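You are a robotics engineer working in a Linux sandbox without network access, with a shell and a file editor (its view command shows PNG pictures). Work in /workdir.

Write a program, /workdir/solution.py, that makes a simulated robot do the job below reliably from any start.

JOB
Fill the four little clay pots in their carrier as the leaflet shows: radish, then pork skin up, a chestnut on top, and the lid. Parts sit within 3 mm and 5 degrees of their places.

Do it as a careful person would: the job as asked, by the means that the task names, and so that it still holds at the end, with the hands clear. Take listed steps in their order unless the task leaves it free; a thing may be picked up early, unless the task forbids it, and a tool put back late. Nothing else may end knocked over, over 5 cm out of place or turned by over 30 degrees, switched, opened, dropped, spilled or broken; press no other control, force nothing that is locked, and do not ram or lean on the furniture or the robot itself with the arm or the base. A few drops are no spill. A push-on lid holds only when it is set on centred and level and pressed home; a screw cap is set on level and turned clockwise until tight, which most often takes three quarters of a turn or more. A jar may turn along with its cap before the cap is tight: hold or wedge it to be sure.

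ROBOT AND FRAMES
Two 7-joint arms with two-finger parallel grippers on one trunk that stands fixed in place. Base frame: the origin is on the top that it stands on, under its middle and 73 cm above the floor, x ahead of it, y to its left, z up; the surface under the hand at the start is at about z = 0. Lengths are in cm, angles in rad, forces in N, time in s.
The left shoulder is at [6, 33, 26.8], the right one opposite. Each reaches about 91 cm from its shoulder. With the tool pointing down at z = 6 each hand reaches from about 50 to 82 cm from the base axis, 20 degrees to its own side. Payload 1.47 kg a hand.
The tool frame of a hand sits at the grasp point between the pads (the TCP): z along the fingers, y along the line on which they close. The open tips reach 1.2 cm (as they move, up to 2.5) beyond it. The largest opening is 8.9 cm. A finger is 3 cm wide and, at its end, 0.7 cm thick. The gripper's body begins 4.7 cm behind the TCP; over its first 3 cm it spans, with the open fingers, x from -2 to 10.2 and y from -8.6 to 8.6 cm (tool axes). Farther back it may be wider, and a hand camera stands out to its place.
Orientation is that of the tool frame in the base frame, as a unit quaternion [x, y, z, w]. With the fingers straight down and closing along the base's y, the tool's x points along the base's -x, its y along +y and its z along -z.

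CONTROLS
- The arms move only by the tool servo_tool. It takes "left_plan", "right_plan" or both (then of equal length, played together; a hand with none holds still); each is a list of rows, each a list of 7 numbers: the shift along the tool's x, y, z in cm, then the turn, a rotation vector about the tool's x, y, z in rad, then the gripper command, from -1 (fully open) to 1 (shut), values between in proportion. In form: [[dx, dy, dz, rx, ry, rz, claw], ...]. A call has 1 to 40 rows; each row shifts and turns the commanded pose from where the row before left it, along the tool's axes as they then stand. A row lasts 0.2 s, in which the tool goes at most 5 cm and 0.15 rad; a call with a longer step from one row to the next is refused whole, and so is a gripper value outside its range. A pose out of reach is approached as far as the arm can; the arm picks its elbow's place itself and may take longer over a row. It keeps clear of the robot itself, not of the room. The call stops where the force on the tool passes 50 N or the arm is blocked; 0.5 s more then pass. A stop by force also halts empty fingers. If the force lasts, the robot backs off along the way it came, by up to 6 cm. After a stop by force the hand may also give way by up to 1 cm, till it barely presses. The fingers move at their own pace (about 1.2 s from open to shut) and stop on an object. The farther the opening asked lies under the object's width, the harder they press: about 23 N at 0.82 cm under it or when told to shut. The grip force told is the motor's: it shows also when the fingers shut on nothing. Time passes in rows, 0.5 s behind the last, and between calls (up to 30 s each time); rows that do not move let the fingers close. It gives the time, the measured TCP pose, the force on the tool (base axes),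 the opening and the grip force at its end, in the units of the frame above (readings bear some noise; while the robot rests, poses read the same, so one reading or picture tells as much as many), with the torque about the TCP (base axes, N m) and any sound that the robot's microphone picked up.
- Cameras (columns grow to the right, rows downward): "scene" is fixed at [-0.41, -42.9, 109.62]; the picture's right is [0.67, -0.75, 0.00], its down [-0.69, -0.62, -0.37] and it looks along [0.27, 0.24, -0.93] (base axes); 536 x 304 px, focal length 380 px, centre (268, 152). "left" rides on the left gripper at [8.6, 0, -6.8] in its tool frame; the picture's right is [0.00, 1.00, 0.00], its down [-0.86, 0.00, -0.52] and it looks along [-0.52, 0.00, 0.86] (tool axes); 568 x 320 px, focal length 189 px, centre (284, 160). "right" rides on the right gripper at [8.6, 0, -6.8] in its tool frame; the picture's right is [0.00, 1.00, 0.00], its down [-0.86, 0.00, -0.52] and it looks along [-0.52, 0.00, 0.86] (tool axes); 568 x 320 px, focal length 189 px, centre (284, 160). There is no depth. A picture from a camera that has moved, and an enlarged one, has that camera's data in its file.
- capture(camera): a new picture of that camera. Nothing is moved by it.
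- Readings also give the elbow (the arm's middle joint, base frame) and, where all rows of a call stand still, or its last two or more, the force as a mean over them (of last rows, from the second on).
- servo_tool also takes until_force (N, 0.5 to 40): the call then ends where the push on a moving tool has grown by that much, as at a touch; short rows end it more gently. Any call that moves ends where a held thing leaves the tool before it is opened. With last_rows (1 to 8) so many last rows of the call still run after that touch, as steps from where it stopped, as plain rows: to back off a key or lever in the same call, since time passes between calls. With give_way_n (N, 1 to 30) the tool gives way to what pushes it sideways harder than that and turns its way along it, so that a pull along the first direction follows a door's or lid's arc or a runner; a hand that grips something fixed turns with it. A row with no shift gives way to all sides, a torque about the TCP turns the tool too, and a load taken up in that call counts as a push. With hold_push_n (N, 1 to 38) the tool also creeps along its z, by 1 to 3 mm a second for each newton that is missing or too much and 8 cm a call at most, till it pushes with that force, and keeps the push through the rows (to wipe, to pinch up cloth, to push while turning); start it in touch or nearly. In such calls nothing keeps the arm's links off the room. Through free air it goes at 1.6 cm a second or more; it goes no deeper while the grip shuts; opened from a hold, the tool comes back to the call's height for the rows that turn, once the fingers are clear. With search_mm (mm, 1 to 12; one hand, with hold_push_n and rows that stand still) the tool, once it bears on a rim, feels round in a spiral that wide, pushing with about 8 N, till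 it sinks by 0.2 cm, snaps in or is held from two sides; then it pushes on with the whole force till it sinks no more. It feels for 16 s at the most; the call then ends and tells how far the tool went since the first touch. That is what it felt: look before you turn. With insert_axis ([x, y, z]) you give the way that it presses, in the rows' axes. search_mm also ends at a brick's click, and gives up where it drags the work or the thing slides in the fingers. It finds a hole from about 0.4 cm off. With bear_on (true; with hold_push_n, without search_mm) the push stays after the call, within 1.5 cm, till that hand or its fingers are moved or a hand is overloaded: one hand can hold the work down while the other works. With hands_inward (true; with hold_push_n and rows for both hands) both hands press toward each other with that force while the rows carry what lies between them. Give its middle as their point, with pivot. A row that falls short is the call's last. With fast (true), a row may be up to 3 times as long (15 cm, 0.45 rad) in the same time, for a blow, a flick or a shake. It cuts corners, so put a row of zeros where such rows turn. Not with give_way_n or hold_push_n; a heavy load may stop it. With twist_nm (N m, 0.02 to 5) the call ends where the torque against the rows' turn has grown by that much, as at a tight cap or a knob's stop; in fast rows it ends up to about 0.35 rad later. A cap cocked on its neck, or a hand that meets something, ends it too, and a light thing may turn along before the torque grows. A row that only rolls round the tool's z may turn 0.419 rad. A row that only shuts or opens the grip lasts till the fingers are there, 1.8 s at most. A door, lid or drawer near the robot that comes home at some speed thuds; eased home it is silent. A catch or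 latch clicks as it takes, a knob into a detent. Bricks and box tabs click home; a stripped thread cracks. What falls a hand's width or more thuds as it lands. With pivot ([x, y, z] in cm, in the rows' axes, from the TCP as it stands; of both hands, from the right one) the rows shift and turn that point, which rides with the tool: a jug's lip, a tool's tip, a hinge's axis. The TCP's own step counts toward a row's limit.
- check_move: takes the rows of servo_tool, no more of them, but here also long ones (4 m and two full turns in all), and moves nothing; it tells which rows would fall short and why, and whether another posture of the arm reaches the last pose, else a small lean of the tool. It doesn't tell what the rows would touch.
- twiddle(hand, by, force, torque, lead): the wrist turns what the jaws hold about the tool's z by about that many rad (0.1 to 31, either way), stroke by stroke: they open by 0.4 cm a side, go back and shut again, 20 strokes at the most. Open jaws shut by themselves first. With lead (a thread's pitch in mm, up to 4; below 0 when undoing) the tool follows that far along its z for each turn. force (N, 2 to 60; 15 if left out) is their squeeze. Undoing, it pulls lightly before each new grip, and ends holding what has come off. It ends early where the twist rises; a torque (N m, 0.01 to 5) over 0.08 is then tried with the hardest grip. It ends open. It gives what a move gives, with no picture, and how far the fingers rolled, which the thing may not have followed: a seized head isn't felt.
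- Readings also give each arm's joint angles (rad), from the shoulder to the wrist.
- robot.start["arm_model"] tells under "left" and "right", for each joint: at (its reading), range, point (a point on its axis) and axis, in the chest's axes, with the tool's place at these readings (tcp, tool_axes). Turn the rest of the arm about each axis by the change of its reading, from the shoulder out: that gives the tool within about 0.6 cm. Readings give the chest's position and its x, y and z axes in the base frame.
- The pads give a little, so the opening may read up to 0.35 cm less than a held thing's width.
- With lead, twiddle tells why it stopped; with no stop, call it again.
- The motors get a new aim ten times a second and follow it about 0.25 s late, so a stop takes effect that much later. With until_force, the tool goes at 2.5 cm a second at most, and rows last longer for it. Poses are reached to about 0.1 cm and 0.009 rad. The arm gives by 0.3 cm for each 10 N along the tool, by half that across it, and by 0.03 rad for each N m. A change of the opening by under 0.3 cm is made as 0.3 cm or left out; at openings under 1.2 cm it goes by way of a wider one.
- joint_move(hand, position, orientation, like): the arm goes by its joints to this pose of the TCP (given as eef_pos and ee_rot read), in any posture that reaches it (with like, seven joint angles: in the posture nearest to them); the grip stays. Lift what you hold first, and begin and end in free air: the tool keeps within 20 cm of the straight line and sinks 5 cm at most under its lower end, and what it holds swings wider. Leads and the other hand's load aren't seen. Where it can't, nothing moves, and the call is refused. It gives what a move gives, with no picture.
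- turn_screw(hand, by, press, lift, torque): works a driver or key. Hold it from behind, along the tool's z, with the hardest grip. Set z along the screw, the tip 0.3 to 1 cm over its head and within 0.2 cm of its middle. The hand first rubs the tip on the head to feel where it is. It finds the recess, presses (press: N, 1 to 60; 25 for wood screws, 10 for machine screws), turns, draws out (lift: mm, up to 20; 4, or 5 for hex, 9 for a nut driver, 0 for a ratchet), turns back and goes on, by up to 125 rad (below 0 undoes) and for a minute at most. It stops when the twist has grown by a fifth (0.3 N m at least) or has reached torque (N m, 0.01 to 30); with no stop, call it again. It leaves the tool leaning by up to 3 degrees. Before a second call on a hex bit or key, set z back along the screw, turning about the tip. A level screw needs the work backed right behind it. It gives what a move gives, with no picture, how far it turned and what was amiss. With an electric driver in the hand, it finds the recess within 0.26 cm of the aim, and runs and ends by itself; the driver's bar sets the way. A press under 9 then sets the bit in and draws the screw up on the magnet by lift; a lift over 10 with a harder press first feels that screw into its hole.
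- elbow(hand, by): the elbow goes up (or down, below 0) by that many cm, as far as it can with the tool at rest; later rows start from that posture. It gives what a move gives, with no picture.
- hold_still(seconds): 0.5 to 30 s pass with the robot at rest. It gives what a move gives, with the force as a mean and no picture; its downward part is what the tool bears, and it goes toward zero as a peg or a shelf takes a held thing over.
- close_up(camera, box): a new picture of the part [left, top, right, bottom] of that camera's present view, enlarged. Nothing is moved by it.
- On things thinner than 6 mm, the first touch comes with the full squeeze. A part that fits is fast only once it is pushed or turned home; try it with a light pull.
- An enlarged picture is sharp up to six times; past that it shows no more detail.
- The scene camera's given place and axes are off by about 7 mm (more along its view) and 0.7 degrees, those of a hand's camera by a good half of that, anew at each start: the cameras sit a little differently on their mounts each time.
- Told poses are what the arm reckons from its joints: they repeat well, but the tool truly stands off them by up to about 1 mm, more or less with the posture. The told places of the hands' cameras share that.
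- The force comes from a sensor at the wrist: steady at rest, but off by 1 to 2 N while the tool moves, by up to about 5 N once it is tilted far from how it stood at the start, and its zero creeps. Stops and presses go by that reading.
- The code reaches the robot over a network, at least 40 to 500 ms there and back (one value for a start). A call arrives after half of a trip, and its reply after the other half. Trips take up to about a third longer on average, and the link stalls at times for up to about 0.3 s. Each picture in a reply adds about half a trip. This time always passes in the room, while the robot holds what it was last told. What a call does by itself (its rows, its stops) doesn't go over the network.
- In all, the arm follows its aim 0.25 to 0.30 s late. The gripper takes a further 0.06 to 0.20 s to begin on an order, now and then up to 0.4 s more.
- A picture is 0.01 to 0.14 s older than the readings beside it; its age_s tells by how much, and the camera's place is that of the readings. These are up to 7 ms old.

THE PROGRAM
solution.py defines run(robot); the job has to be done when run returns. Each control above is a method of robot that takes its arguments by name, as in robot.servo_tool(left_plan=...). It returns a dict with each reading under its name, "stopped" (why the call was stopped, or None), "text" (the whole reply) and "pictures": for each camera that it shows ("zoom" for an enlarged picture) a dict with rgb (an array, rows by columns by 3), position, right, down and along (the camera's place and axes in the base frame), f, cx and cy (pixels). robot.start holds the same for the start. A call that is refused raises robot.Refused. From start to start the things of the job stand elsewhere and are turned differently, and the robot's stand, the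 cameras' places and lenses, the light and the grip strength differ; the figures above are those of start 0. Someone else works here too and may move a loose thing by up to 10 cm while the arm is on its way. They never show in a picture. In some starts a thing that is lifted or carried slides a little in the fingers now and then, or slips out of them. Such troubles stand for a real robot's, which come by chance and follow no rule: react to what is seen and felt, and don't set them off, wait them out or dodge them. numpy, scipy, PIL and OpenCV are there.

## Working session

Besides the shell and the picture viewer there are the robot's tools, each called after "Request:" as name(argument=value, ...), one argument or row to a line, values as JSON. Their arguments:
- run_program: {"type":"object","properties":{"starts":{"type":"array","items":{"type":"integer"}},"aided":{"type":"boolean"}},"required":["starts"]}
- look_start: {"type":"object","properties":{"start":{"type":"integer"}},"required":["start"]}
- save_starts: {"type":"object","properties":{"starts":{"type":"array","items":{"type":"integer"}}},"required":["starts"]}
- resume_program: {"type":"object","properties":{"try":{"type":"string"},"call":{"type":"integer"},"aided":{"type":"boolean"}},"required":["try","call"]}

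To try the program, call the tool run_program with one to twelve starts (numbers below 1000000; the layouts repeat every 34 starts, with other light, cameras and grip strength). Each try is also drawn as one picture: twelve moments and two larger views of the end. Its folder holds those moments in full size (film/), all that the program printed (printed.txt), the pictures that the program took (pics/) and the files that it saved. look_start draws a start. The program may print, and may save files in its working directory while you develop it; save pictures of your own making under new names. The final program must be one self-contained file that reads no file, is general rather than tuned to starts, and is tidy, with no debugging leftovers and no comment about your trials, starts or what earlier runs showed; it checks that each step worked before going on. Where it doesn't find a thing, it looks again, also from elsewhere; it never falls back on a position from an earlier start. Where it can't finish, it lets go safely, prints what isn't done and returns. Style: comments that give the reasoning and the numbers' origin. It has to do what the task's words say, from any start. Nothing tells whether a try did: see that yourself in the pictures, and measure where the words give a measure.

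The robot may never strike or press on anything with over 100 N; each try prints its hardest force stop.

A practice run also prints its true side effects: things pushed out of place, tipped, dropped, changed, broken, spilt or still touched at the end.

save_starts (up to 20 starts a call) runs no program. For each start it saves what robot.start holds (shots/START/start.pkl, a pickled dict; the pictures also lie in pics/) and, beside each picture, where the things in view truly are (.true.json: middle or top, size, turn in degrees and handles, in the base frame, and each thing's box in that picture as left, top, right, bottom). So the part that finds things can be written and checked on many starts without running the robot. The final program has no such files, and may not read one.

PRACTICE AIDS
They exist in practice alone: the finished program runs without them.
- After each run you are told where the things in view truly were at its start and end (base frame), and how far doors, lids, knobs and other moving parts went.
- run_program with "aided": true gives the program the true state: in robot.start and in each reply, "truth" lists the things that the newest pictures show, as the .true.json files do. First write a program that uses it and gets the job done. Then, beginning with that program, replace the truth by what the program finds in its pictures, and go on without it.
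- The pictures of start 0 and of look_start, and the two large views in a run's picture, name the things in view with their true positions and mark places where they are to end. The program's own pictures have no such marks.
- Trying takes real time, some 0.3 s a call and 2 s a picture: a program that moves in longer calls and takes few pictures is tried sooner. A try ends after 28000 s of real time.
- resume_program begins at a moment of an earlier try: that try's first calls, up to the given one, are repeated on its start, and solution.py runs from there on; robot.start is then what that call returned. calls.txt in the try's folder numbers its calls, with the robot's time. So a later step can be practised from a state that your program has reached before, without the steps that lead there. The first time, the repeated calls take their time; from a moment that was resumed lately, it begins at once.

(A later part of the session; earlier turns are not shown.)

```bash
cd /workdir && ls && ls dev dev/src && wc -l dev/src/*.py && cat dev/src/a_shapes.py
```

```text
dev
pics
runs
shots
solution.py
start0
dev:
build.sh
cal0.py
cal1.py
cal2.py
col.py
debug.py
ed.py
exp_post.py
exp_survey.py
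feat.py
g.py
img
layouts.txt
lib0.py
mont.py
montage.py
mount0.pkl
mount1.pkl
nut.npy
nut.py
plotlay.py
prof.py
rep.py
shape.py
sol.py
src
t1.py
t2.py
tri.py
vis0.py

dev/src:
a_shapes.py
b_vision.py
c_motion.py
d_job.py
  204 dev/src/a_shapes.py
  385 dev/src/b_vision.py
  309 dev/src/c_motion.py
  469 dev/src/d_job.py
 1367 total
"""Fill four clay pots in their carrier as the leaflet shows.

The order is the leaflet's: the pots into the recesses with their ears in line,
then radish, pork (skin up, square to the carrier), chestnuts and lids.

Only the hand cameras are used.  A wide picture says roughly where things are;
the known shape of a thing is then fitted to its outline in enlarged pictures:
before it is picked up, while it is held, and after it has been set down.
Lengths are in cm, angles in rad, poses are 4 x 4 matrices in the base frame.
"""
import itertools
from dataclasses import dataclass
from functools import lru_cache

import cv2
import numpy as np
from scipy.ndimage import gaussian_filter1d
from scipy.optimize import least_squares
from scipy.spatial import ConvexHull
from scipy.spatial.transform import Rotation

PI = np.pi


class Setback(Exception):
    """A step did not work out; the scene is looked at afresh and the step tried again."""


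# ---------------------------------------------------------------- geometry

def turn(vector):
    return Rotation.from_rotvec(vector).as_matrix()


def turn_vector(R):
    return Rotation.from_matrix(R).as_rotvec()


def about_z(angle):
    c, s = np.cos(angle), np.sin(angle)
    return np.array([[c, -s, 0], [s, c, 0], [0, 0, 1]])


def pose(place=(0, 0, 0), R=np.eye(3)):
    T = np.eye(4)
    T[:3, :3], T[:3, 3] = R, place
    return T


def apply(T, points):
    return np.asarray(points) @ T[:3, :3].T + T[:3, 3]


def inverse(T):
    return pose(-T[:3, :3].T @ T[:3, 3], T[:3, :3].T)


def raised(T, height):
    return pose((0, 0, height)) @ T


def wrap(angle, period=2 * PI):
    return (angle + period / 2) % period - period / 2


def yaw_of(T):
    """The turn about the vertical that is left when the tilt is taken out."""
    return np.arctan2(T[1, 0] - T[0, 1], T[0, 0] + T[1, 1])


def tilt_of(T):
    return np.arccos(np.clip(T[2, 2], -1, 1))


def norm(vectors):
    return np.linalg.norm(vectors, axis=-1)


def apart(A, B):
    """Level distance between two poses."""
    return norm(A[:2, 3] - B[:2, 3])


def grid(*axes):
    return np.stack(np.meshgrid(*axes, indexing="ij"), -1).reshape(-1, len(axes)).astype(float)


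def ring(radius, z, count=48):
    a = np.arange(count) * 2 * PI / count
    return np.stack([radius * np.cos(a), radius * np.sin(a), np.full(count, float(z))], 1)


def lathe(*profile):
    return np.vstack([ring(radius, z) for radius, z in profile])


def square(half, corner, z):
    """A level square with rounded corners."""
    arc = ring(corner, z, 24)[:7] + [half - corner, half - corner, 0]
    return np.vstack([arc @ about_z(k * PI / 2).T for k in range(4)])


# ---------------------------------------------------------------- the things

@dataclass(eq=False)
class Kind:
    """A shape, with its origin under its middle, and the way to hold it.

    Sizes were measured in enlarged pictures and by the width of the jaws.
    """
    name: str
    colour: str
    solids: list            # convex bodies, the main one first
    marks: list = ()        # edges that show inside the outline
    period: float = 0       # it looks the same after this turn; 0 for a round thing
    seat: float = 0         # height of its foot when in place
    grips: tuple = ()       # yaws of the hand against the thing; none for a round thing
    touch: float = 0        # height above its foot at which the pads take it
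    depth: float = 0        # how far beyond the TCP that point lies on the pads
    width: float = 0        # the jaws' reading when it is held
    opening: float = 0      # the openings asked: to go round it, to hold it, to let it go
    squeeze: float = 0
    release: float = 0

    def __post_init__(self):
        self.points = np.vstack(self.solids)
        self.height = self.points[:, 2].max()
        self.radius = norm(self.solids[0][:, :2]).max()
        self.middle = np.array([0, 0, self.solids[0][:, 2].max() / 2])


# The recesses lie 10.4 apart, 3.7 in radius and 1 deep, in a board 21.2 square and 2 thick.
RECESSES = grid((5.2, -5.2), (5.2, -5.2), (0,))
CARRIER = Kind("carrier", "bamboo", [square(10.6, 1.2, 2.0)],
               [ring(3.7, 2.0) + place for place in RECESSES], period=PI / 2)

# The ears span 9.4, more than the jaws open: the pads stay 45 degrees or more away from them.
EAR = np.vstack([grid((3.7, 4.5), (-0.9, 0.9), (4.85, 5.05)), grid((3.7, 4.7), (-0.7, 0.7), (4.85, 5.05)),
                 grid((3.7, 4.5), (-0.7, 0.7), (4.7, 5.2))])
POT = Kind("pot", "clay",
           [lathe((3.0, 0), (3.37, 0.8), (3.8, 2.2), (3.98, 6.09), (3.89, 6.2)), EAR, EAR * (-1, 1, 1)],
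           [ring(3.52, 6.15)], period=PI, seat=1.0,
           grips=np.radians([0, 180, 20, 200, -20, 160, 40, 220, -40, 140]),
           touch=5.6, depth=0, width=7.87, opening=8.9, squeeze=0, release=8.9)

# Food is held 0.3 under its width, which the motor tells as 5 to 7 N.
RADISH = Kind("radish", "white", [lathe((1.95, 0), (2.1, 0.15), (2.1, 1.35), (1.95, 1.5))],
              seat=1.6, touch=1.15, depth=2.0, width=4.19, opening=5.4, squeeze=3.9, release=4.6)

PORK = Kind("pork", "skin",
            [np.vstack([square(1.5, 0.4, 0), square(1.68, 0.5, 0.3),
                        square(1.68, 0.5, 2.25), square(1.45, 0.4, 2.6)])],
            period=PI / 2, seat=3.1, grips=np.radians([0, 90, 180, 270]),
            touch=1.5, depth=1.9, width=3.3, opening=4.4, squeeze=3.12, release=3.8)

# The hull of a chestnut lying on its flat side with its tip along x, in tenths of a mm.
# Its width has a minimum at each grip listed, so the jaws do not turn it as they close.
CHESTNUT = Kind("chestnut", "gold", [np.array([
    [23, 57, 0], [-68, 50, 3], [30, -59, 6], [-47, -80, 8], [-18, 139, 22], [14, 131, 22],
    [-70, 124, 28], [91, -57, 30], [-122, -60, 30], [-153, 8, 34], [-125, 89, 35], [103, 62, 42],
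    [133, -15, 54], [-82, -117, 56], [-12, -133, 58], [127, -41, 61], [135, 26, 64],
    [22, 139, 65], [-159, 30, 74], [-130, -97, 87], [117, 54, 92], [-48, -141, 94],
    [-152, -40, 101], [-91, -126, 104], [110, -72, 108], [44, 128, 110], [92, -88, 119],
    [23, -131, 120], [119, -35, 123], [-114, 101, 125], [-135, 54, 134], [-4, 135, 135],
    [-43, -132, 146], [-98, 104, 147], [-38, 121, 161], [93, -3, 167], [-81, -98, 168],
    [-118, 0, 173], [66, -50, 173], [59, 43, 178], [-51, -90, 180], [-97, 14, 192],
    [-58, 65, 194], [-34, -20, 204]]) / 100],
    period=2 * PI, seat=5.7, grips=np.radians([-43, 137]),
    touch=0.9, depth=2.0, width=2.85, opening=3.6, squeeze=2.55, release=3.5)

# The lid's plug, 0.6 tall, has about 1 mm of play in the pot's bore.  It is held by its knob.
LID = Kind("lid", "clay",
           [lathe((3.4, 0), (4.0, 0.62), (4.02, 0.9), (3.0, 1.45), (1.0, 2.0)),
            lathe((0.6, 2.5), (0.95, 2.9), (0.95, 3.45), (0.7, 3.7))],
           seat=6.6, touch=3.2, depth=1.6, width=1.88, opening=3.6, squeeze=0, release=3.2)

STEPS = [POT, RADISH, PORK, CHESTNUT, LID]


@dataclass(eq=False)
class Thing:
    kind: Kind
    T: np.ndarray
    score: float = 0        # how well it matched the pictures, 0 to 1
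    support: float = 0      # how many edge points of the pictures it explains

    @property
    def middle(self):
        return apply(self.T, self.kind.middle)


def hand_bodies(width):
    """The hand as convex bodies in the tool frame: pads, their backs, links, housing, camera."""
    tip = np.interp(width, (0, 3, 4.2, 5.8, 8, 8.9), (2.45, 2.5, 2.39, 2.2, 1.58, 1.25))
    y = width / 2
    finger = [grid((-1.55, 1.55), (y, y + 0.7), (tip - 4.1, tip)),
              grid((-0.9, 0.9), (y, y + 1.35), (tip - 4.1, tip - 0.85)),
              np.vstack([grid((-1.55, 1.55), (y, y + 1.6), (tip - 4.0,)),
                         grid((-1.55, 1.55), (2.5, min(y + 5, 8.6)), (tip - 7.4, -8))])]
    return finger + [body * (1, -1, 1) for body in finger] + [
        grid((-2.2, 3.9), (-5.3, 5.3), (-15, -4.7)),
        grid((3.9, 11.3), (-2.2, 2.2), (-11, -6.3)),
        grid((-5.9, -2.2), (-3, 3), (-13, -8)),
        grid((-5, 5), (-5, 5), (-32, -15))]
```

```bash
cd /workdir && cat dev/src/b_vision.py
```

```text
# ---------------------------------------------------------------- pictures

def ramp(values, zero, one):
    return np.clip((values - zero) / (one - zero), 0, 1)


def sample(image, pixels):
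    """Interpolated values of an image at an array of (column, row) pairs."""
    flat = pixels.reshape(-1, 2).astype(np.float32)
    padded = np.resize(flat, (len(flat) // 1024 + 1, 1024, 2))   # remap takes small sides only
    values = cv2.remap(image, padded, None, cv2.INTER_LINEAR, borderMode=cv2.BORDER_REPLICATE)
    tail = image.shape[2:]
    return values.reshape((-1,) + tail)[:len(flat)].reshape(pixels.shape[:-1] + tail)


def tones(rgb):
    """Redness, blueness and lightness as log ratios: a colour cast only shifts them."""
    r, g, b = np.moveaxis(np.log(rgb.astype(np.float32) + 6), -1, 0)
    return np.stack([r + b - 2 * g, b - r, g], -1)


class View:
    """A picture with its camera.  `mount` corrects the camera's told place and axes."""

    def __init__(self, picture, mount, wood, hand=()):
        rgb = np.asarray(picture["rgb"])
        self.size = np.array(rgb.shape[1::-1])
        self.focal = picture["f"]
        self.centre = np.array([picture["cx"], picture["cy"]]) - 0.5
        axes = np.stack([picture["right"], picture["down"], picture["along"]], 1)
        self.told = pose(picture["position"], Rotation.from_matrix(axes).as_matrix())
        self.set_mount(mount)
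        self.roots = np.sqrt(rgb.astype(np.float32))     # evens out the grain of light and dark
        self.tones = cv2.GaussianBlur(tones(rgb), (0, 0), 0.8) - np.float32(wood)
        self.colours = self.classify()
        self.free = np.ones(rgb.shape[:2], np.float32)   # 0 where the hand hides the scene
        for body in hand:
            self.paint(self.free, body, 0.1)

    def classify(self):
        """Likelihood maps.  Against the wood of the top, (red, blue, light) are about:
        clay (0.4, 0, -0.6), skin (0.55, -0.1, -0.7), radish (0, 0.33, 0.45),
        chestnut (-0.1, -0.35, 0), bamboo (-0.11, 0, 0.1), tray (0.05, 0.9, -0.3)."""
        red, blue, light = np.moveaxis(self.tones, -1, 0)
        pale = ramp(blue, 0.1, 0.22) * ramp(blue, 0.7, 0.55) * ramp(red, 0.28, 0.16)
        return {"clay": ramp(red, 0.14, 0.28),
                "skin": ramp(red, 0.08, 0.25) * ramp(blue, 0.7, 0.5),
                "white": pale * ramp(light, -0.6, -0.1),
                "gold": ramp(red, 0.22, 0.08) * ramp(blue, 0.2, -0.15),
                "bamboo": ramp(red, 0.0, -0.12) * ramp(blue, 0.25, 0.1),
                "tray": ramp(blue, 0.5, 0.7)}

    def set_mount(self, mount):
        self.camera = self.told @ pose(mount[:3], turn(mount[3:]))

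    def local(self, points):
        return (points - self.camera[:3, 3]) @ self.camera[:3, :3]

    def project(self, points):
        q = self.local(points)
        return self.centre + self.focal * q[..., :2] / np.maximum(q[..., 2:], 0.05)

    def scale(self, points):
        """Pixels to the cm at these points."""
        return self.focal / np.maximum(self.local(points)[..., 2], 0.05)

    def sees(self, pixels, free=None):
        inside = ((pixels > 2) & (pixels < self.size - 3)).all(-1)
        return inside & (sample(self.free if free is None else free, pixels) > 0.9)

    def paint(self, mask, body, margin=0.0):
        """Clears the mask where a convex body shows."""
        body = body[self.local(body)[:, 2] > 0.5]
        if len(body) >= 3:
            hull = cv2.convexHull(np.clip(self.project(body), -2e4, 2e4).astype(np.int32))
            cv2.fillConvexPoly(mask, hull, 0)
            edge = min(margin * self.scale(body.mean(0)), 20)
            cv2.polylines(mask, [hull], True, 0, int(2 * edge) + 2)

    def free_of(self, others, thing):
        """The mask of where a thing is hidden neither by the hand nor by nearer things."""
        mask, eye = self.free.copy(), self.camera[:3, 3]
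        for other in others:
            holds_it = other.kind is POT and norm((other.middle - thing.middle)[:2]) < 2.5
            if other is thing or other.kind is CARRIER:
                continue
            if holds_it and thing.kind is not LID:
                bore = np.ones_like(mask)
                self.paint(bore, apply(other.T, np.vstack([ring(3.5, 6.2), ring(3.5, 7.5)])))
                mask *= 1 - bore
            elif thing.kind is POT and norm((other.middle - thing.middle)[:2]) < 2.5 \
                    and other.kind is not LID:
                continue
            elif thing.kind is CARRIER or norm(other.middle - eye) < norm(thing.middle - eye):
                for solid in other.kind.solids:
                    self.paint(mask, apply(other.T, solid), 0.1)
        return mask


# ---------------------------------------------------------------- rough matching

COMPASS = ring(1, 0, 12)[:, :2]
# Shadows change the lightness far more than the hue, so lightness counts for little.
TONE_WEIGHTS = np.float32([1.0, 0.8, 0.3])


def match(kind, R, places, view, free=None):
    """For each place: how well the shape, turned by R, fits a patch of its own colour
    with a rim of another (0 to 1), and which share of its outline is in sight."""
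    body = kind.solids[0]
    body = body[::4] if len(body) > 60 else body
    pixels = view.project(places[:, None] + body @ R.T)
    corners = np.take_along_axis(pixels, (pixels @ COMPASS.T).argmax(1)[..., None], 1)
    rim = np.concatenate([corners, (corners + np.roll(corners, 1, 1)) / 2], 1)
    middle = rim.mean(1, keepdims=True)
    out = rim - middle
    gap = np.maximum(1.6, 0.3 * view.scale(places))[:, None, None]
    step = gap * out / (norm(out)[..., None] + 1e-6)
    inner, outer = rim - step, rim + step
    seen = view.sees(inner, free) & view.sees(outer, free)
    colour = view.colours[kind.colour]
    change = norm((sample(view.tones, inner) - sample(view.tones, outer)) * TONE_WEIGHTS)
    own = (sample(colour, inner) + sample(colour, middle + 0.45 * out)) / 2
    value = own * (1 - np.exp(-(change / 0.22) ** 2))
    return (value * seen).sum(1) / np.maximum(seen.sum(1), 1), seen.mean(1)


def match_views(kind, R, places, views, masks=None):
    """`match` over several views, each weighted by how much of the thing it shows."""
    total, weight = np.zeros(len(places)), np.zeros(len(places))
    for view, free in zip(views, masks or [None] * len(views)):
        value, seen = match(kind, R, places, view, free)
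        share = seen * (seen > 0.3)
        total, weight = total + value * share, weight + share
    return total / np.maximum(weight, 0.6), weight


def best_placing(views, probes, candidates):
    """The (x, y, yaw) at which probe points show what they should.
    A probe is (points, function from a view to an image, weight)."""
    c, s = np.cos(candidates[:, 2:]), np.sin(candidates[:, 2:])
    total = np.zeros(len(candidates))
    for points, image_of, weight in probes:
        x, y, z = points.T
        world = np.stack([candidates[:, :1] + c * x - s * y, candidates[:, 1:2] + s * x + c * y,
                          z + 0 * c], -1).astype(np.float32)
        values, count = 0, 0
        for view in views:
            pixels = view.project(world)
            seen = view.sees(pixels)
            values = values + (sample(image_of(view), pixels) * seen).sum(1)
            count = count + seen.sum(1)
        # What is out of sight counts against a candidate.
        enough = np.maximum(count, 0.7 * len(points))
        total += weight * (values + (weight < 0) * (enough - count)) / enough
    return candidates[total.argmax()], total.max()


# ---------------------------------------------------------------- fine fitting

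def outline(kind, T, view, free, spacing=0.35):
    """Points of the shape (own frame) on its visible edges, and their outward pixel normals."""
    bodies = list(kind.solids) + list(kind.marks)
    shown = [view.project(apply(T, body)).astype(np.float32) for body in bodies]
    hulls = [cv2.convexHull(pixels, returnPoints=False)[:, 0] for pixels in shown]
    scale = view.scale(apply(T, kind.middle))
    found = []
    for i, (body, pixels, a) in enumerate(zip(bodies, shown, hulls)):
        b = np.roll(a, -1)
        sides = pixels[b] - pixels[a]
        ends = np.r_[0, np.cumsum(norm(sides))]
        count = int(np.clip(ends[-1] / scale / spacing, 24, 96))
        at = (np.arange(count) + 0.5) * ends[-1] / count
        k = np.clip(np.searchsorted(ends, at) - 1, 0, len(a) - 1)
        share = ((at - ends[k]) / np.maximum(norm(sides[k]), 1e-6))[:, None]
        spots = pixels[a[k]] + share * sides[k]
        normals = sides[k][:, ::-1] * (1, -1) / np.maximum(norm(sides[k]), 1e-6)[:, None]
        normals *= np.sign(np.sum(normals * (spots - spots.mean(0))))
        keep = view.sees(spots, free)
        for j in range(len(kind.solids)):
            if i != j and i < len(kind.solids) and not (kind is LID and i == 1):
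                other = shown[j][hulls[j]]
                keep &= [cv2.pointPolygonTest(other, (float(u), float(v)), True) < -0.05 * scale
                         for u, v in spots]
        points = body[a[k]] + share * (body[b[k]] - body[a[k]])
        found.append((points[keep], normals[keep], np.full(keep.sum(), i)))
    return [np.concatenate(column) for column in zip(*found)]


def find_edges(view, colour, pixels, normals, reach):
    """Along each normal, the offset in pixels of the likeliest edge, and whether there is one."""
    steps = np.arange(-np.ceil(reach) - 4, np.ceil(reach) + 4.1, 1.0 if reach > 8 else 0.5)
    pitch = steps[1] - steps[0]
    lines = pixels[:, None] + steps[:, None] * normals[:, None]
    across = normals[:, None, ::-1] * (1, -1)
    profile = np.mean([sample(view.roots, lines + k * across) for k in (-2, -1, 0, 1, 2)], 0)
    slope = norm(gaussian_filter1d(profile, 1 / pitch, axis=1, order=1, mode="nearest")) / pitch
    # An edge with the thing's colour inside and another outside beats a shadow's edge.
    own = view.colours[colour]
    shift = 3 * normals[:, None]
    value = np.sqrt(slope) * (0.6 + sample(own, lines - shift) * (1 - sample(own, lines + shift)))
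    peak = (slope >= np.roll(slope, 1, 1)) & (slope >= np.roll(slope, -1, 1)) & (slope > 0.08)
    value *= peak * (abs(steps) <= reach) * (1 - 0.3 * (steps / reach) ** 2)
    k = np.clip(value.argmax(1), 1, len(steps) - 2)
    rows = np.arange(len(k))
    a, b, c = slope[rows, k - 1], slope[rows, k], slope[rows, k + 1]
    between = np.clip(0.5 * (a - c) / np.minimum(a - 2 * b + c, -1e-9), -0.5, 0.5)
    return steps[k] + pitch * between, value[rows, k] > 0


def fit(thing, views, masks, freedom, reaches=(0.5, 0.3, 0.2, 0.12, 0.1), axes=np.eye(3)):
    """Moves a shape till its outline lies on the pictures' edges.

    `freedom` holds the expected errors of the first guess: three shifts and three turns
    along `axes`.  The score is the share of the outline that ends within 0.6 mm of an edge.
    """
    kind, centre = thing.kind, thing.middle

    def moved(x):
        R = turn(axes @ x[3:])
        return pose(centre - R @ centre + axes @ x[:3], R) @ thing.T

    x, freedom = np.zeros(6), np.asarray(freedom, float)
    for reach in reaches:
        T = moved(x)
        nudged = [moved(x + 1e-3 * e) for e in np.eye(6)]
        slopes, gaps, tolerances, total = [], [], [], 0
        for view, free in zip(views, masks):
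            points, normals, _ = outline(kind, T, view, free)
            if len(points) == 0:
                continue
            scale, pixels = view.scale(apply(T, kind.middle)), view.project(apply(T, points))
            offsets, ok = find_edges(view, kind.colour, pixels, normals, max(reach * scale, 2))
            slope = [np.sum((view.project(apply(N, points)) - pixels) * normals, 1) for N in nudged]
            slopes.append(np.stack(slope, 1)[ok] / scale / 1e-3)
            gaps.append(offsets[ok] / scale)
            tolerances.append(np.full(ok.sum(), max(0.06, 0.8 / scale)))
            total += len(points)
        if total < 12:
            return Thing(kind, T, 0.0)
        J, gap, step = np.vstack(slopes), np.concatenate(gaps), np.zeros(6)
        for width in (reach, reach / 2, reach / 4, reach / 4):
            # Neighbouring edge points err together, so each counts as good to 0.1 only.
            weight = 1 / (1 + ((gap - J @ step) / width) ** 2) / 0.1 ** 2
            step = np.linalg.solve((J.T * weight) @ J + np.diag(freedom ** -2),
                                   (J.T * weight) @ gap - x / freedom ** 2)
        x = x + step
        miss = (gap - J @ step) / np.concatenate(tolerances)
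        support = np.exp(-miss ** 2).sum()
    return Thing(kind, moved(x), support / max(total, 30), support)


ON_A_SURFACE = (1, 1, 0.15, 0.004, 0.004, 0.3)
ANY_WAY = (1, 1, 1, 0.1, 0.1, 0.3)


def spun(thing, angle):
    """The same thing turned about its own upright axis."""
    return Thing(thing.kind, thing.T @ pose(R=about_z(angle)))


def locate(guess, views, masks, spread=2.0):
    """The pose of a thing that lies within `spread` of a guess, at any yaw."""
    kind = guess.kind
    steps = np.linspace(-spread, spread, 17)
    places = guess.T[:3, 3] + grid(steps, steps, (0,))
    turns = np.arange(0, kind.period, PI / 12) if kind.period else [0]
    tried = [spun(guess, a).T[:3, :3] for a in (turns if kind is PORK else [0])]
    values = np.array([match_views(kind, R, places, views, masks)[0] for R in tried])
    i, j = np.unravel_index(values.argmax(), values.shape)
    if values[i, j] < 0.15:
        return Thing(kind, guess.T, 0.0)
    thing = fit(Thing(kind, pose(places[j], tried[i])), views, masks, ON_A_SURFACE)
    if kind is POT:     # clay where the ears are, none just beside them
        ears, beside = (apply(thing.T, grid((-4.45, 4.45), ys, (4.95,))) for ys in ((-0.6, 0, 0.6), (-1.3, 1.3)))

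        def clay(points, angle):
            R = thing.T[:3, :3] @ about_z(angle) @ thing.T[:3, :3].T
            points = thing.T[:3, 3] + (points - thing.T[:3, 3]) @ R.T
            return sum(np.mean(sample(view.colours["clay"], view.project(points))
                               * view.sees(view.project(points))) for view in views)

        angle = max(np.arange(0, PI, 0.03), key=lambda a: clay(ears, a) - clay(beside, a))
        thing = fit(spun(thing, angle), views, masks, ON_A_SURFACE, (0.35, 0.25))
    if kind is CHESTNUT:
        thing = max((fit(spun(thing, a), views, masks, ON_A_SURFACE, (0.3, 0.15))
                     for a in turns), key=lambda t: t.support)
    return fit(thing, views, masks, ON_A_SURFACE, (0.2, 0.12, 0.1))


def fit_mount(views, carrier):
    """The camera's error on its mount, from pictures of the empty carrier taken all round.
    Gives the mount, the carrier's pose and the share of hole edges that agree with both."""
    def unpack(x):
        for view in views:
            view.set_mount(x[:6])
        return pose((x[6], x[7], 0), about_z(x[8]))

    x = np.r_[np.zeros(6), carrier.T[:2, 3], yaw_of(carrier.T)]
    # The mount is said to be off by about 4 mm and 0.4 degrees.
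    prior = np.array([0.5, 0.5, 0.5, 0.008, 0.008, 0.008])
    starts = []
    for view in views:      # each picture finds the holes by itself, wherever the mount puts them
        view.set_mount(x[:6])
        near = grid(*[np.arange(-2, 2.1, 0.2) + at for at in x[6:8]], x[8] + np.arange(-3, 4) / 50)
        (cx, cy, yaw), _ = best_placing([view], carrier_probes([False] * 4), near)
        rough = Thing(CARRIER, pose((cx, cy, 0), about_z(yaw)))
        starts.append(fit(rough, [view], [view.free], (1, 1, 1, 0.01, 0.01, 0.1)).T)
    for reach in (0.15, 0.1, 0.1):
        marks = []
        for view, T in zip(views, starts):
            points, normals, part = outline(CARRIER, T, view, view.free)
            pixels = view.project(apply(T, points))
            scale = view.scale(T[:3, 3])
            offsets, ok = find_edges(view, "bamboo", pixels, normals, max(reach * scale, 2))
            ok &= part > 0
            marks.append((points[ok], normals[ok], (pixels + offsets[:, None] * normals)[ok], scale))

        def misses(x):
            T = unpack(x)
            return np.concatenate(
                [np.sum((view.project(apply(T, points)) - found) * normals, 1) / scale
                 for view, (points, normals, found, scale) in zip(views, marks)]
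                + [0.03 * x[:6] / prior])

        x = least_squares(misses, x, loss="soft_l1", f_scale=0.03).x
        starts = [unpack(x)] * len(views)
    return x[:6], starts[0], np.mean(abs(misses(x)) < 0.06)


def carrier_probes(filled):
    """Bamboo inside its edge and none outside; a dark rim in each empty recess, else a pot."""
    def colour(name):
        return lambda view: view.colours[name]

    def light(view):
        return np.clip(view.tones[..., 2], -0.7, 0.6) + 0.7

    def border(half):
        side = grid((half,), np.linspace(-8, 8, 5), (2,))
        return np.vstack([side @ about_z(k * PI / 2).T for k in range(4)])

    def rings(radius, z, wanted):
        return [ring(radius, z, 8) + place for place, f in zip(RECESSES, filled) if f == wanted]

    probes = [(border(9.9), colour("bamboo"), 1), (border(11.4), colour("bamboo"), -1)]
    if any(filled):
        probes.append((np.vstack(rings(3.6, 7.2, True)), colour("clay"), 0.5 * sum(filled)))
    if not all(filled):
        weight = 0.5 * (4 - sum(filled))
        probes += [(np.vstack(rings(4.1, 2, False)), light, weight),
                   (np.vstack(rings(3.3, 2, False)), light, -weight)]
    return probes


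# The leaflet stands behind the trays: 41.5 wide, leaning back by 30 degrees, 26.4 high.
LEAFLET_HALF, LEAFLET_TOP, LEAFLET_RUN = 20.75, 26.4, 0.565


def leaflet_probes():
    """White margin just inside its foot and lower sides, none just outside them."""
    def frame(inset):
        z = np.array([1.5, 3, 4.5])
        foot = grid((0,), np.linspace(-19, 19, 14), (0,))
        foot += (inset * 0.5, 0, inset * 0.87) if inset > 0 else (inset, 0, 0)
        sides = [np.stack([LEAFLET_RUN * z, 0 * z + s * (LEAFLET_HALF - inset), z], 1)
                 for s in (1, -1)]
        return foot, np.vstack(sides)

    def paper(view):
        return view.colours["white"]

    return [(points, paper, np.sign(inset)) for inset in (0.7, -0.9) for points in frame(inset)]


def wood_tones(view):
    """The colour of the bare top, which fills most of the space before the robot."""
    pixels = view.project(grid(np.arange(14, 46), np.arange(-50, 50), (0,)))
    values = sample(view.tones, pixels[view.sees(pixels)])
    wood = np.median(values, 0)
    for _ in range(3):
        wood = np.median(values[norm((values - wood) * TONE_WEIGHTS) < 0.25], 0)
    return wood
```

```bash
cd /workdir && cat dev/src/c_motion.py
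```

```text
# ---------------------------------------------------------------- moving

DOWN = np.diag([-1.0, 1.0, -1.0])
RIM = 1.0           # the trays' rims, the tallest things that the height map does not list
WALL = 14.0         # the window sill begins this far behind the leaflet's foot


def pointing(heading, pitch=0.0):
    """Tool axes: fingers down, the camera looking along `heading`, the fingers leaning that way."""
    return about_z(heading) @ DOWN @ turn((0, -pitch, 0))


def heading_of(T):
    return yaw_of(T[:3, :3] @ DOWN)


def skin(body, spacing):
    """Points spread over the faces of a convex body."""
    found = []
    for corners in body[ConvexHull(body).simplices]:
        n = int(norm(corners - np.roll(corners, 1, 0)).max() / spacing) + 1
        shares = grid(range(n + 1), range(n + 1)) / n
        shares = shares[shares.sum(1) < 1.001]
        found.append(corners[0] + shares @ (corners[1:] - corners[0]))
    points = np.vstack(found)
    return points[np.unique(np.round(points / spacing * 1.5), axis=0, return_index=True)[1]]


@lru_cache(maxsize=None)
def hand_skin(width):
    bodies = hand_bodies(width)
    return np.vstack(bodies + [skin(b, 0.8 if b[:, 2].max() > 0 else 2.0) for b in bodies])


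@lru_cache(maxsize=None)
def kind_skin(kind):
    return np.vstack([kind.points] + [skin(solid, 1.0) for solid in kind.solids])


class Terrain:
    """A height map of all that the hand must stay above."""
    CELL, CORNER, SHAPE = 0.2, np.array([-30.0, -110.0]), (600, 1100)
    TALL = 200

    def __init__(self, things, leaflet, bases):
        self.heights, self.grown = np.zeros(self.SHAPE, np.float32), {}
        x = self.CORNER[0] + self.CELL * np.arange(self.SHAPE[0])[:, None]
        y = self.CORNER[1] + self.CELL * np.arange(self.SHAPE[1])[None]
        solids = [apply(t.T, solid) for t in things for solid in t.kind.solids]
        for solid in sorted(solids, key=lambda s: s[:, 2].max()):
            cells = np.round((solid[:, :2] - self.CORNER) / self.CELL).astype(np.int32)
            cv2.fillConvexPoly(self.heights, cv2.convexHull(cells[:, ::-1].copy()),
                               float(solid[:, 2].max()))
        behind, beside = x - leaflet[0], abs(y - leaflet[1]) - LEAFLET_HALF
        slope = np.clip((behind + 0.4) / LEAFLET_RUN, 0, LEAFLET_TOP + 1) * (beside < 0.6)
        self.heights = np.maximum(self.heights, slope + self.TALL * (behind > WALL)).astype("f4")
        for base in bases:      # the arms' feet are 6.3 in radius
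            self.heights[np.hypot(x - base[0], y - base[1]) < 6.8] = self.TALL

    def under(self, points, margin):
        """The greatest height within `margin` of each point."""
        if margin not in self.grown:
            size = 2 * round(margin / self.CELL) + 1
            disc = cv2.getStructuringElement(cv2.MORPH_ELLIPSE, (size, size))
            self.grown[margin] = cv2.dilate(self.heights, disc)
        cells = np.round((points[..., :2] - self.CORNER) / self.CELL).astype(int)
        cells = np.clip(cells, 0, np.array(self.SHAPE) - 1)
        return self.grown[margin][cells[..., 0], cells[..., 1]]

    def overlap(self, poses, cloud, margin, floor=0.0):
        """How far each pose has to rise for the cloud to be clear (below 0: its room to sink)."""
        points = cloud @ np.swapaxes(poses[..., :3, :3], -1, -2) + poses[..., None, :3, 3]
        return (np.maximum(self.under(points, margin), floor) - points[..., 2]).max(-1)


class Arm:
    """One arm: where it can go, and smooth moves that end where they should."""

    def __init__(self, robot, side):
        self.robot, self.side = robot, side
        model = robot.start["arm_model"][side]
        self.shoulder = np.array(model["point"][0]) + robot.start["chest position"]
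        self.sense = -np.sign(model["axis"][0][2])      # of the last joint against the heading
        self.opening, self.load = 8.9, None             # `load` is a Thing in the tool frame
        self.mount, self.wood = np.zeros(6), None
        self.read(robot.start)
        picture = robot.start["pictures"][side]
        self.eye = inverse(self.T) @ View(picture, self.mount, 0).told
        self.lens = picture["f"], np.array([picture["cx"], picture["cy"]])

    def read(self, reply, aim=None):
        def reading(name):
            return reply[f"{self.side}_{name}"]

        self.T = pose(reading("eef_pos"), Rotation.from_quat(reading("ee_rot")).as_matrix())
        self.width, self.grip = reading("width"), reading("finger_force")
        self.roll = PI + self.sense * reading("joint angles")[6]
        self.elbow = np.array(reading("elbow"))
        # Rows go on from the pose last commanded, which the arm holds to about 0.5 mm.
        self.aim = self.T
        if aim is not None:
            off, twist = aim[:3, 3] - self.T[:3, 3], turn_vector(self.T[:3, :3].T @ aim[:3, :3])
            self.aim = pose(self.T[:3, 3] + off * 0.06 / max(norm(off), 0.06),
                            self.T[:3, :3] @ turn(twist * 0.005 / max(norm(twist), 0.005)))

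    # The wrist lies 24.7 behind the TCP, and the forearm ends 7.6 beside it.  Upper arm and
    # forearm span 64.9 when straight and 13.1 when folded; a little less with the elbow swung out.
    # The last joint cannot turn the heading through the arm's own bearing.

    def wrist(self, T):
        return T[..., :3, 3] - 24.7 * T[..., :3, 2] - self.shoulder

    def bearing(self, points):
        return np.arctan2(points[..., 1] - self.shoulder[1], points[..., 0] - self.shoulder[0])

    def twist(self, T):
        x, y, _ = self.wrist(T)
        return (heading_of(T) - np.arctan2(y, x)) % (2 * PI)

    def span(self, T):
        wrist = self.wrist(T)
        along = np.sum(wrist * T[..., :3, 2], -1)
        return np.hypot(np.sqrt(np.maximum(norm(wrist) ** 2 - along ** 2, 0)) - 7.6, along)

    def cramp(self, T):
        """By how much a pose is too near for the arm to take it with its elbow up."""
        return np.maximum(np.maximum(15 - self.span(T), 19 - norm(self.wrist(T)[..., :2])), 0)

    def in_range(self, poses):
        return np.all((self.cramp(poses) < 5) & (self.span(poses) < 63.3))

    def reaches(self, T):
        return self.in_range(T) and abs(self.twist(T) - PI) < PI - 0.3

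    def present_twist(self):
        return self.roll + wrap(self.twist(self.aim) - self.roll)

    def cloud(self):
        points = hand_skin(round(self.width, 1))
        if self.load:
            points = np.vstack([points, apply(self.load.T, kind_skin(self.load.kind))])
        return points

    def curve(self, goal, via):
        """Poses from here to the goal, bent toward `via`, the wrist turning within its range."""
        ends = np.array([self.aim, goal])
        wrists = self.wrist(ends)
        bearings = self.bearing(ends[:, :3, 3])
        offsets = (self.present_twist(), self.twist(goal)) \
            + wrap(np.arctan2(wrists[:, 1], wrists[:, 0]) - bearings)
        a, b = ends[:, :3, 3]
        via = np.r_[via, (a[2] + b[2]) / 2]
        count = int(max((norm(via - a) + norm(b - via)) / 0.8, np.ptp(offsets) / 0.08)) + 4
        t = np.linspace(0, 1, count)[:, None]
        places = (1 - t) ** 2 * a + 2 * t * (1 - t) * via + t ** 2 * b
        headings = self.bearing(places) + offsets[0] + (offsets[1] - offsets[0]) * t[:, 0]
        lean, last = (about_z(-heading_of(T)) @ T[:3, :3] for T in ends)
        poses = np.tile(np.eye(4), (count, 1, 1))
        poses[:, :3, :3] = turn(headings[:, None] * (0, 0, 1)) @ lean \
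            @ turn(t * turn_vector(lean.T @ last))
        poses[:, :3, 3] = places
        return poses

    def route(self, goal, terrain):
        """Legs (up, across, down) to the goal, or None.

        A load travels just above what lies in its way, and round tall things where it can,
        so that it has not far to fall.  The empty hand keeps well clear of everything."""
        start, cloud = self.aim, self.cloud()
        middle = (start[:2, 3] + goal[:2, 3]) / 2
        spread = np.linspace(-30, 30, 7) if apart(start, goal) > 3 else [0]
        vias = sorted(middle + grid(spread, spread), key=lambda via: norm(via - middle))
        for margin, gap in ((0.6, 0.6), (0.2, 0.5)) if self.load else ((1.4, 1.5), (0.2, 0.8)):
            best, least = None, np.inf
            for via in vias:
                path = self.curve(goal, via)
                along = np.r_[0, np.cumsum(norm(np.diff(path[:, :2, 3], axis=0)))]
                if along[-1] > least:
                    continue
                z = path[:, 2, 3]
                need = z + terrain.overlap(path, cloud, margin, RIM) + gap
                if self.load:
                    z = np.where(np.arange(len(z)) % (len(z) - 1), z.min(), z)
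                    need = np.maximum(need, z)
                # No dips between obstacles, and no climb steeper than about 55 degrees.
                need = np.minimum(np.maximum.accumulate(need),
                                  np.maximum.accumulate(need[::-1])[::-1])
                need = (need - 1.4 * abs(along - along[:, None])).max(1)
                path[:, 2, 3] = np.maximum(z, need)
                climb = path[:, 2, 3] - z.min() if self.load else path[:, 2, 3] - z
                cost = along[-1] + np.sum(climb[1:] * np.diff(along)) * (0.5 if self.load else 0.05)
                cost += 3 * np.sum(self.cramp(path)[1:] * np.diff(along))
                if cost < least and path[:, 2, 3].max() < 50 and self.in_range(path):
                    best, least = path, cost
            if best is not None:
                return [np.array([start, best[0]]), best, np.array([best[-1], goal])]
        return None

    def rows(self, poses):
        claw = float(np.clip(1 - self.opening / 4.45, -1, 1))
        steps = [inverse(a) @ b for a, b in zip([self.aim] + list(poses), poses)]
        return [[*map(float, s[:3, 3]), *map(float, turn_vector(s[:3, :3])), claw] for s in steps]

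    def allows(self, legs):
        """Whether the arm itself says that it can follow these legs."""
        poses = [T for leg in legs for T in leg[::-max(1, len(leg) // 10)][::-1]]
        try:
            reply = self.robot.check_move(**{f"{self.side}_plan": self.rows(poses)})
        except self.robot.Refused:
            return False
        return "every row is in reach" in reply["text"]

    def play(self, poses, **stops):
        """One call.  Gives the reason if it was stopped; a load that has gone is a setback."""
        reply = self.robot.servo_tool(**{f"{self.side}_plan": self.rows(poses)}, **stops)
        self.read(reply, None if reply["stopped"] else poses[-1])
        if self.load and not self.holds(self.load.kind):
            name, self.load = self.load.kind.name, None
            raise Setback(f"the {name} slipped out of the fingers")
        return reply["stopped"]

    def holds(self, kind):
        return self.grip > 2 and self.width > max(kind.squeeze + 0.08, 0.6 * kind.width)

    def follow(self, legs):
        """Goes along the legs, easing in and out of each: 5 cm and 0.15 rad a row at most."""
        speed, call = 3.0 if self.load else 4.7, []
        for leg in legs:
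            steps = [inverse(a) @ b for a, b in zip(leg, leg[1:])]
            turns = np.array([turn_vector(step[:3, :3]) for step in steps])
            shifts = np.array([step[:3, 3] for step in steps])
            effort = np.r_[0, np.cumsum(np.maximum(norm(shifts) / speed, norm(turns) / 0.14))]
            if effort[-1] < 0.004:
                continue
            parts = int(effort[-1] / 24) + 1
            count = int(1.5 * effort[-1] / parts) + 2
            for part in range(parts):
                t = np.arange(1, count + 1) / count
                at = np.interp((part + t * t * (3 - 2 * t)) / parts * effort[-1],
                               effort, np.arange(len(leg)))
                k = np.minimum(at.astype(int), len(steps) - 1)
                piece = [leg[i] @ pose(s * shifts[i], turn(s * turns[i])) for i, s in zip(k, at - k)]
                if len(call) + count >= 40:
                    self.run(call)
                    call = []
                call += piece + piece[-1:]      # one row at rest: the arm follows a row late
        if call:
            self.run(call)

    def run(self, poses):
        stopped = self.play(poses)
        if stopped or norm(self.T[:3, 3] - poses[-1][:3, 3]) > 0.6:
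            raise Setback(f"the {self.side} arm did not get there ({stopped})")

    def straight(self, goal):
        self.follow([np.array([self.aim, goal])])

    def lift_elbow(self):
        """Turns of the wrist and poses near the foot swing the elbow aside, and there it stays."""
        aside = (about_z(-self.bearing(self.wrist(self.T) + self.shoulder)) @ (self.elbow - self.shoulder))[1]
        if abs(aside) > 11 and self.span(self.T) > 15:
            self.read(self.robot.elbow(hand=self.side, by=40), self.aim)

    def travel(self, goals, terrain, sink=0.0):
        """Goes to the first of these poses that it can, and from which it can then sink so far.
        Gives that pose, or None."""
        if not self.load:
            self.lift_elbow()
        for goal in itertools.islice(goals, 8):
            legs = self.route(goal, terrain)
            if legs and self.allows(legs + [np.array([raised(goal, -sink)])]):
                self.follow(legs)
                return goal
        return None

    def feel(self, goal, step, force):
        """Goes straight to the goal in short rows; true if it touched something on the way."""
        start = self.aim
        shift, twist = goal[:3, 3] - start[:3, 3], turn_vector(start[:3, :3].T @ goal[:3, :3])
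        count = min(int(max(norm(shift) / step, norm(twist) / 0.05)) + 1, 40)
        poses = [pose(start[:3, 3] + t * shift, start[:3, :3] @ turn(t * twist))
                 for t in np.arange(1, count + 1) / count]
        touched = bool(self.play(poses, until_force=force))
        if not touched and norm(self.T[:3, 3] - goal[:3, 3]) > 0.6:
            raise Setback(f"the {self.side} arm fell short")
        return touched

    def jaws(self, opening):
        self.opening = opening
        self.play([self.aim])

    def snap(self, point=None, radius=None):
        """A picture: the whole view, or enlarged so as to show `radius` round a point."""
        if point is None:
            picture = self.robot.capture(camera=self.side)["pictures"][self.side]
        else:
            focal, centre = self.lens
            around = apply(inverse(self.T @ self.eye), point) + ring(radius, 0, 4)
            pixels = centre + focal * around[:, :2] / np.maximum(around[:, 2:], 1)
            half = np.clip((np.ptp(pixels, axis=0) / 2 / centre).max(), 1 / 6, 1) * centre
            middle = np.clip((pixels.max(0) + pixels.min(0)) / 2, half, 2 * centre - half)
            box = [int(round(v)) for v in (*(middle - half), *(middle + half))]
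            picture = self.robot.close_up(camera=self.side, box=box)["pictures"]["zoom"]
        if self.wood is None:
            self.wood = wood_tones(View(picture, self.mount, 0))
        hand = [apply(self.T, body) for body in hand_bodies(self.width)[:6]]
        return View(picture, self.mount, self.wood, hand)
```

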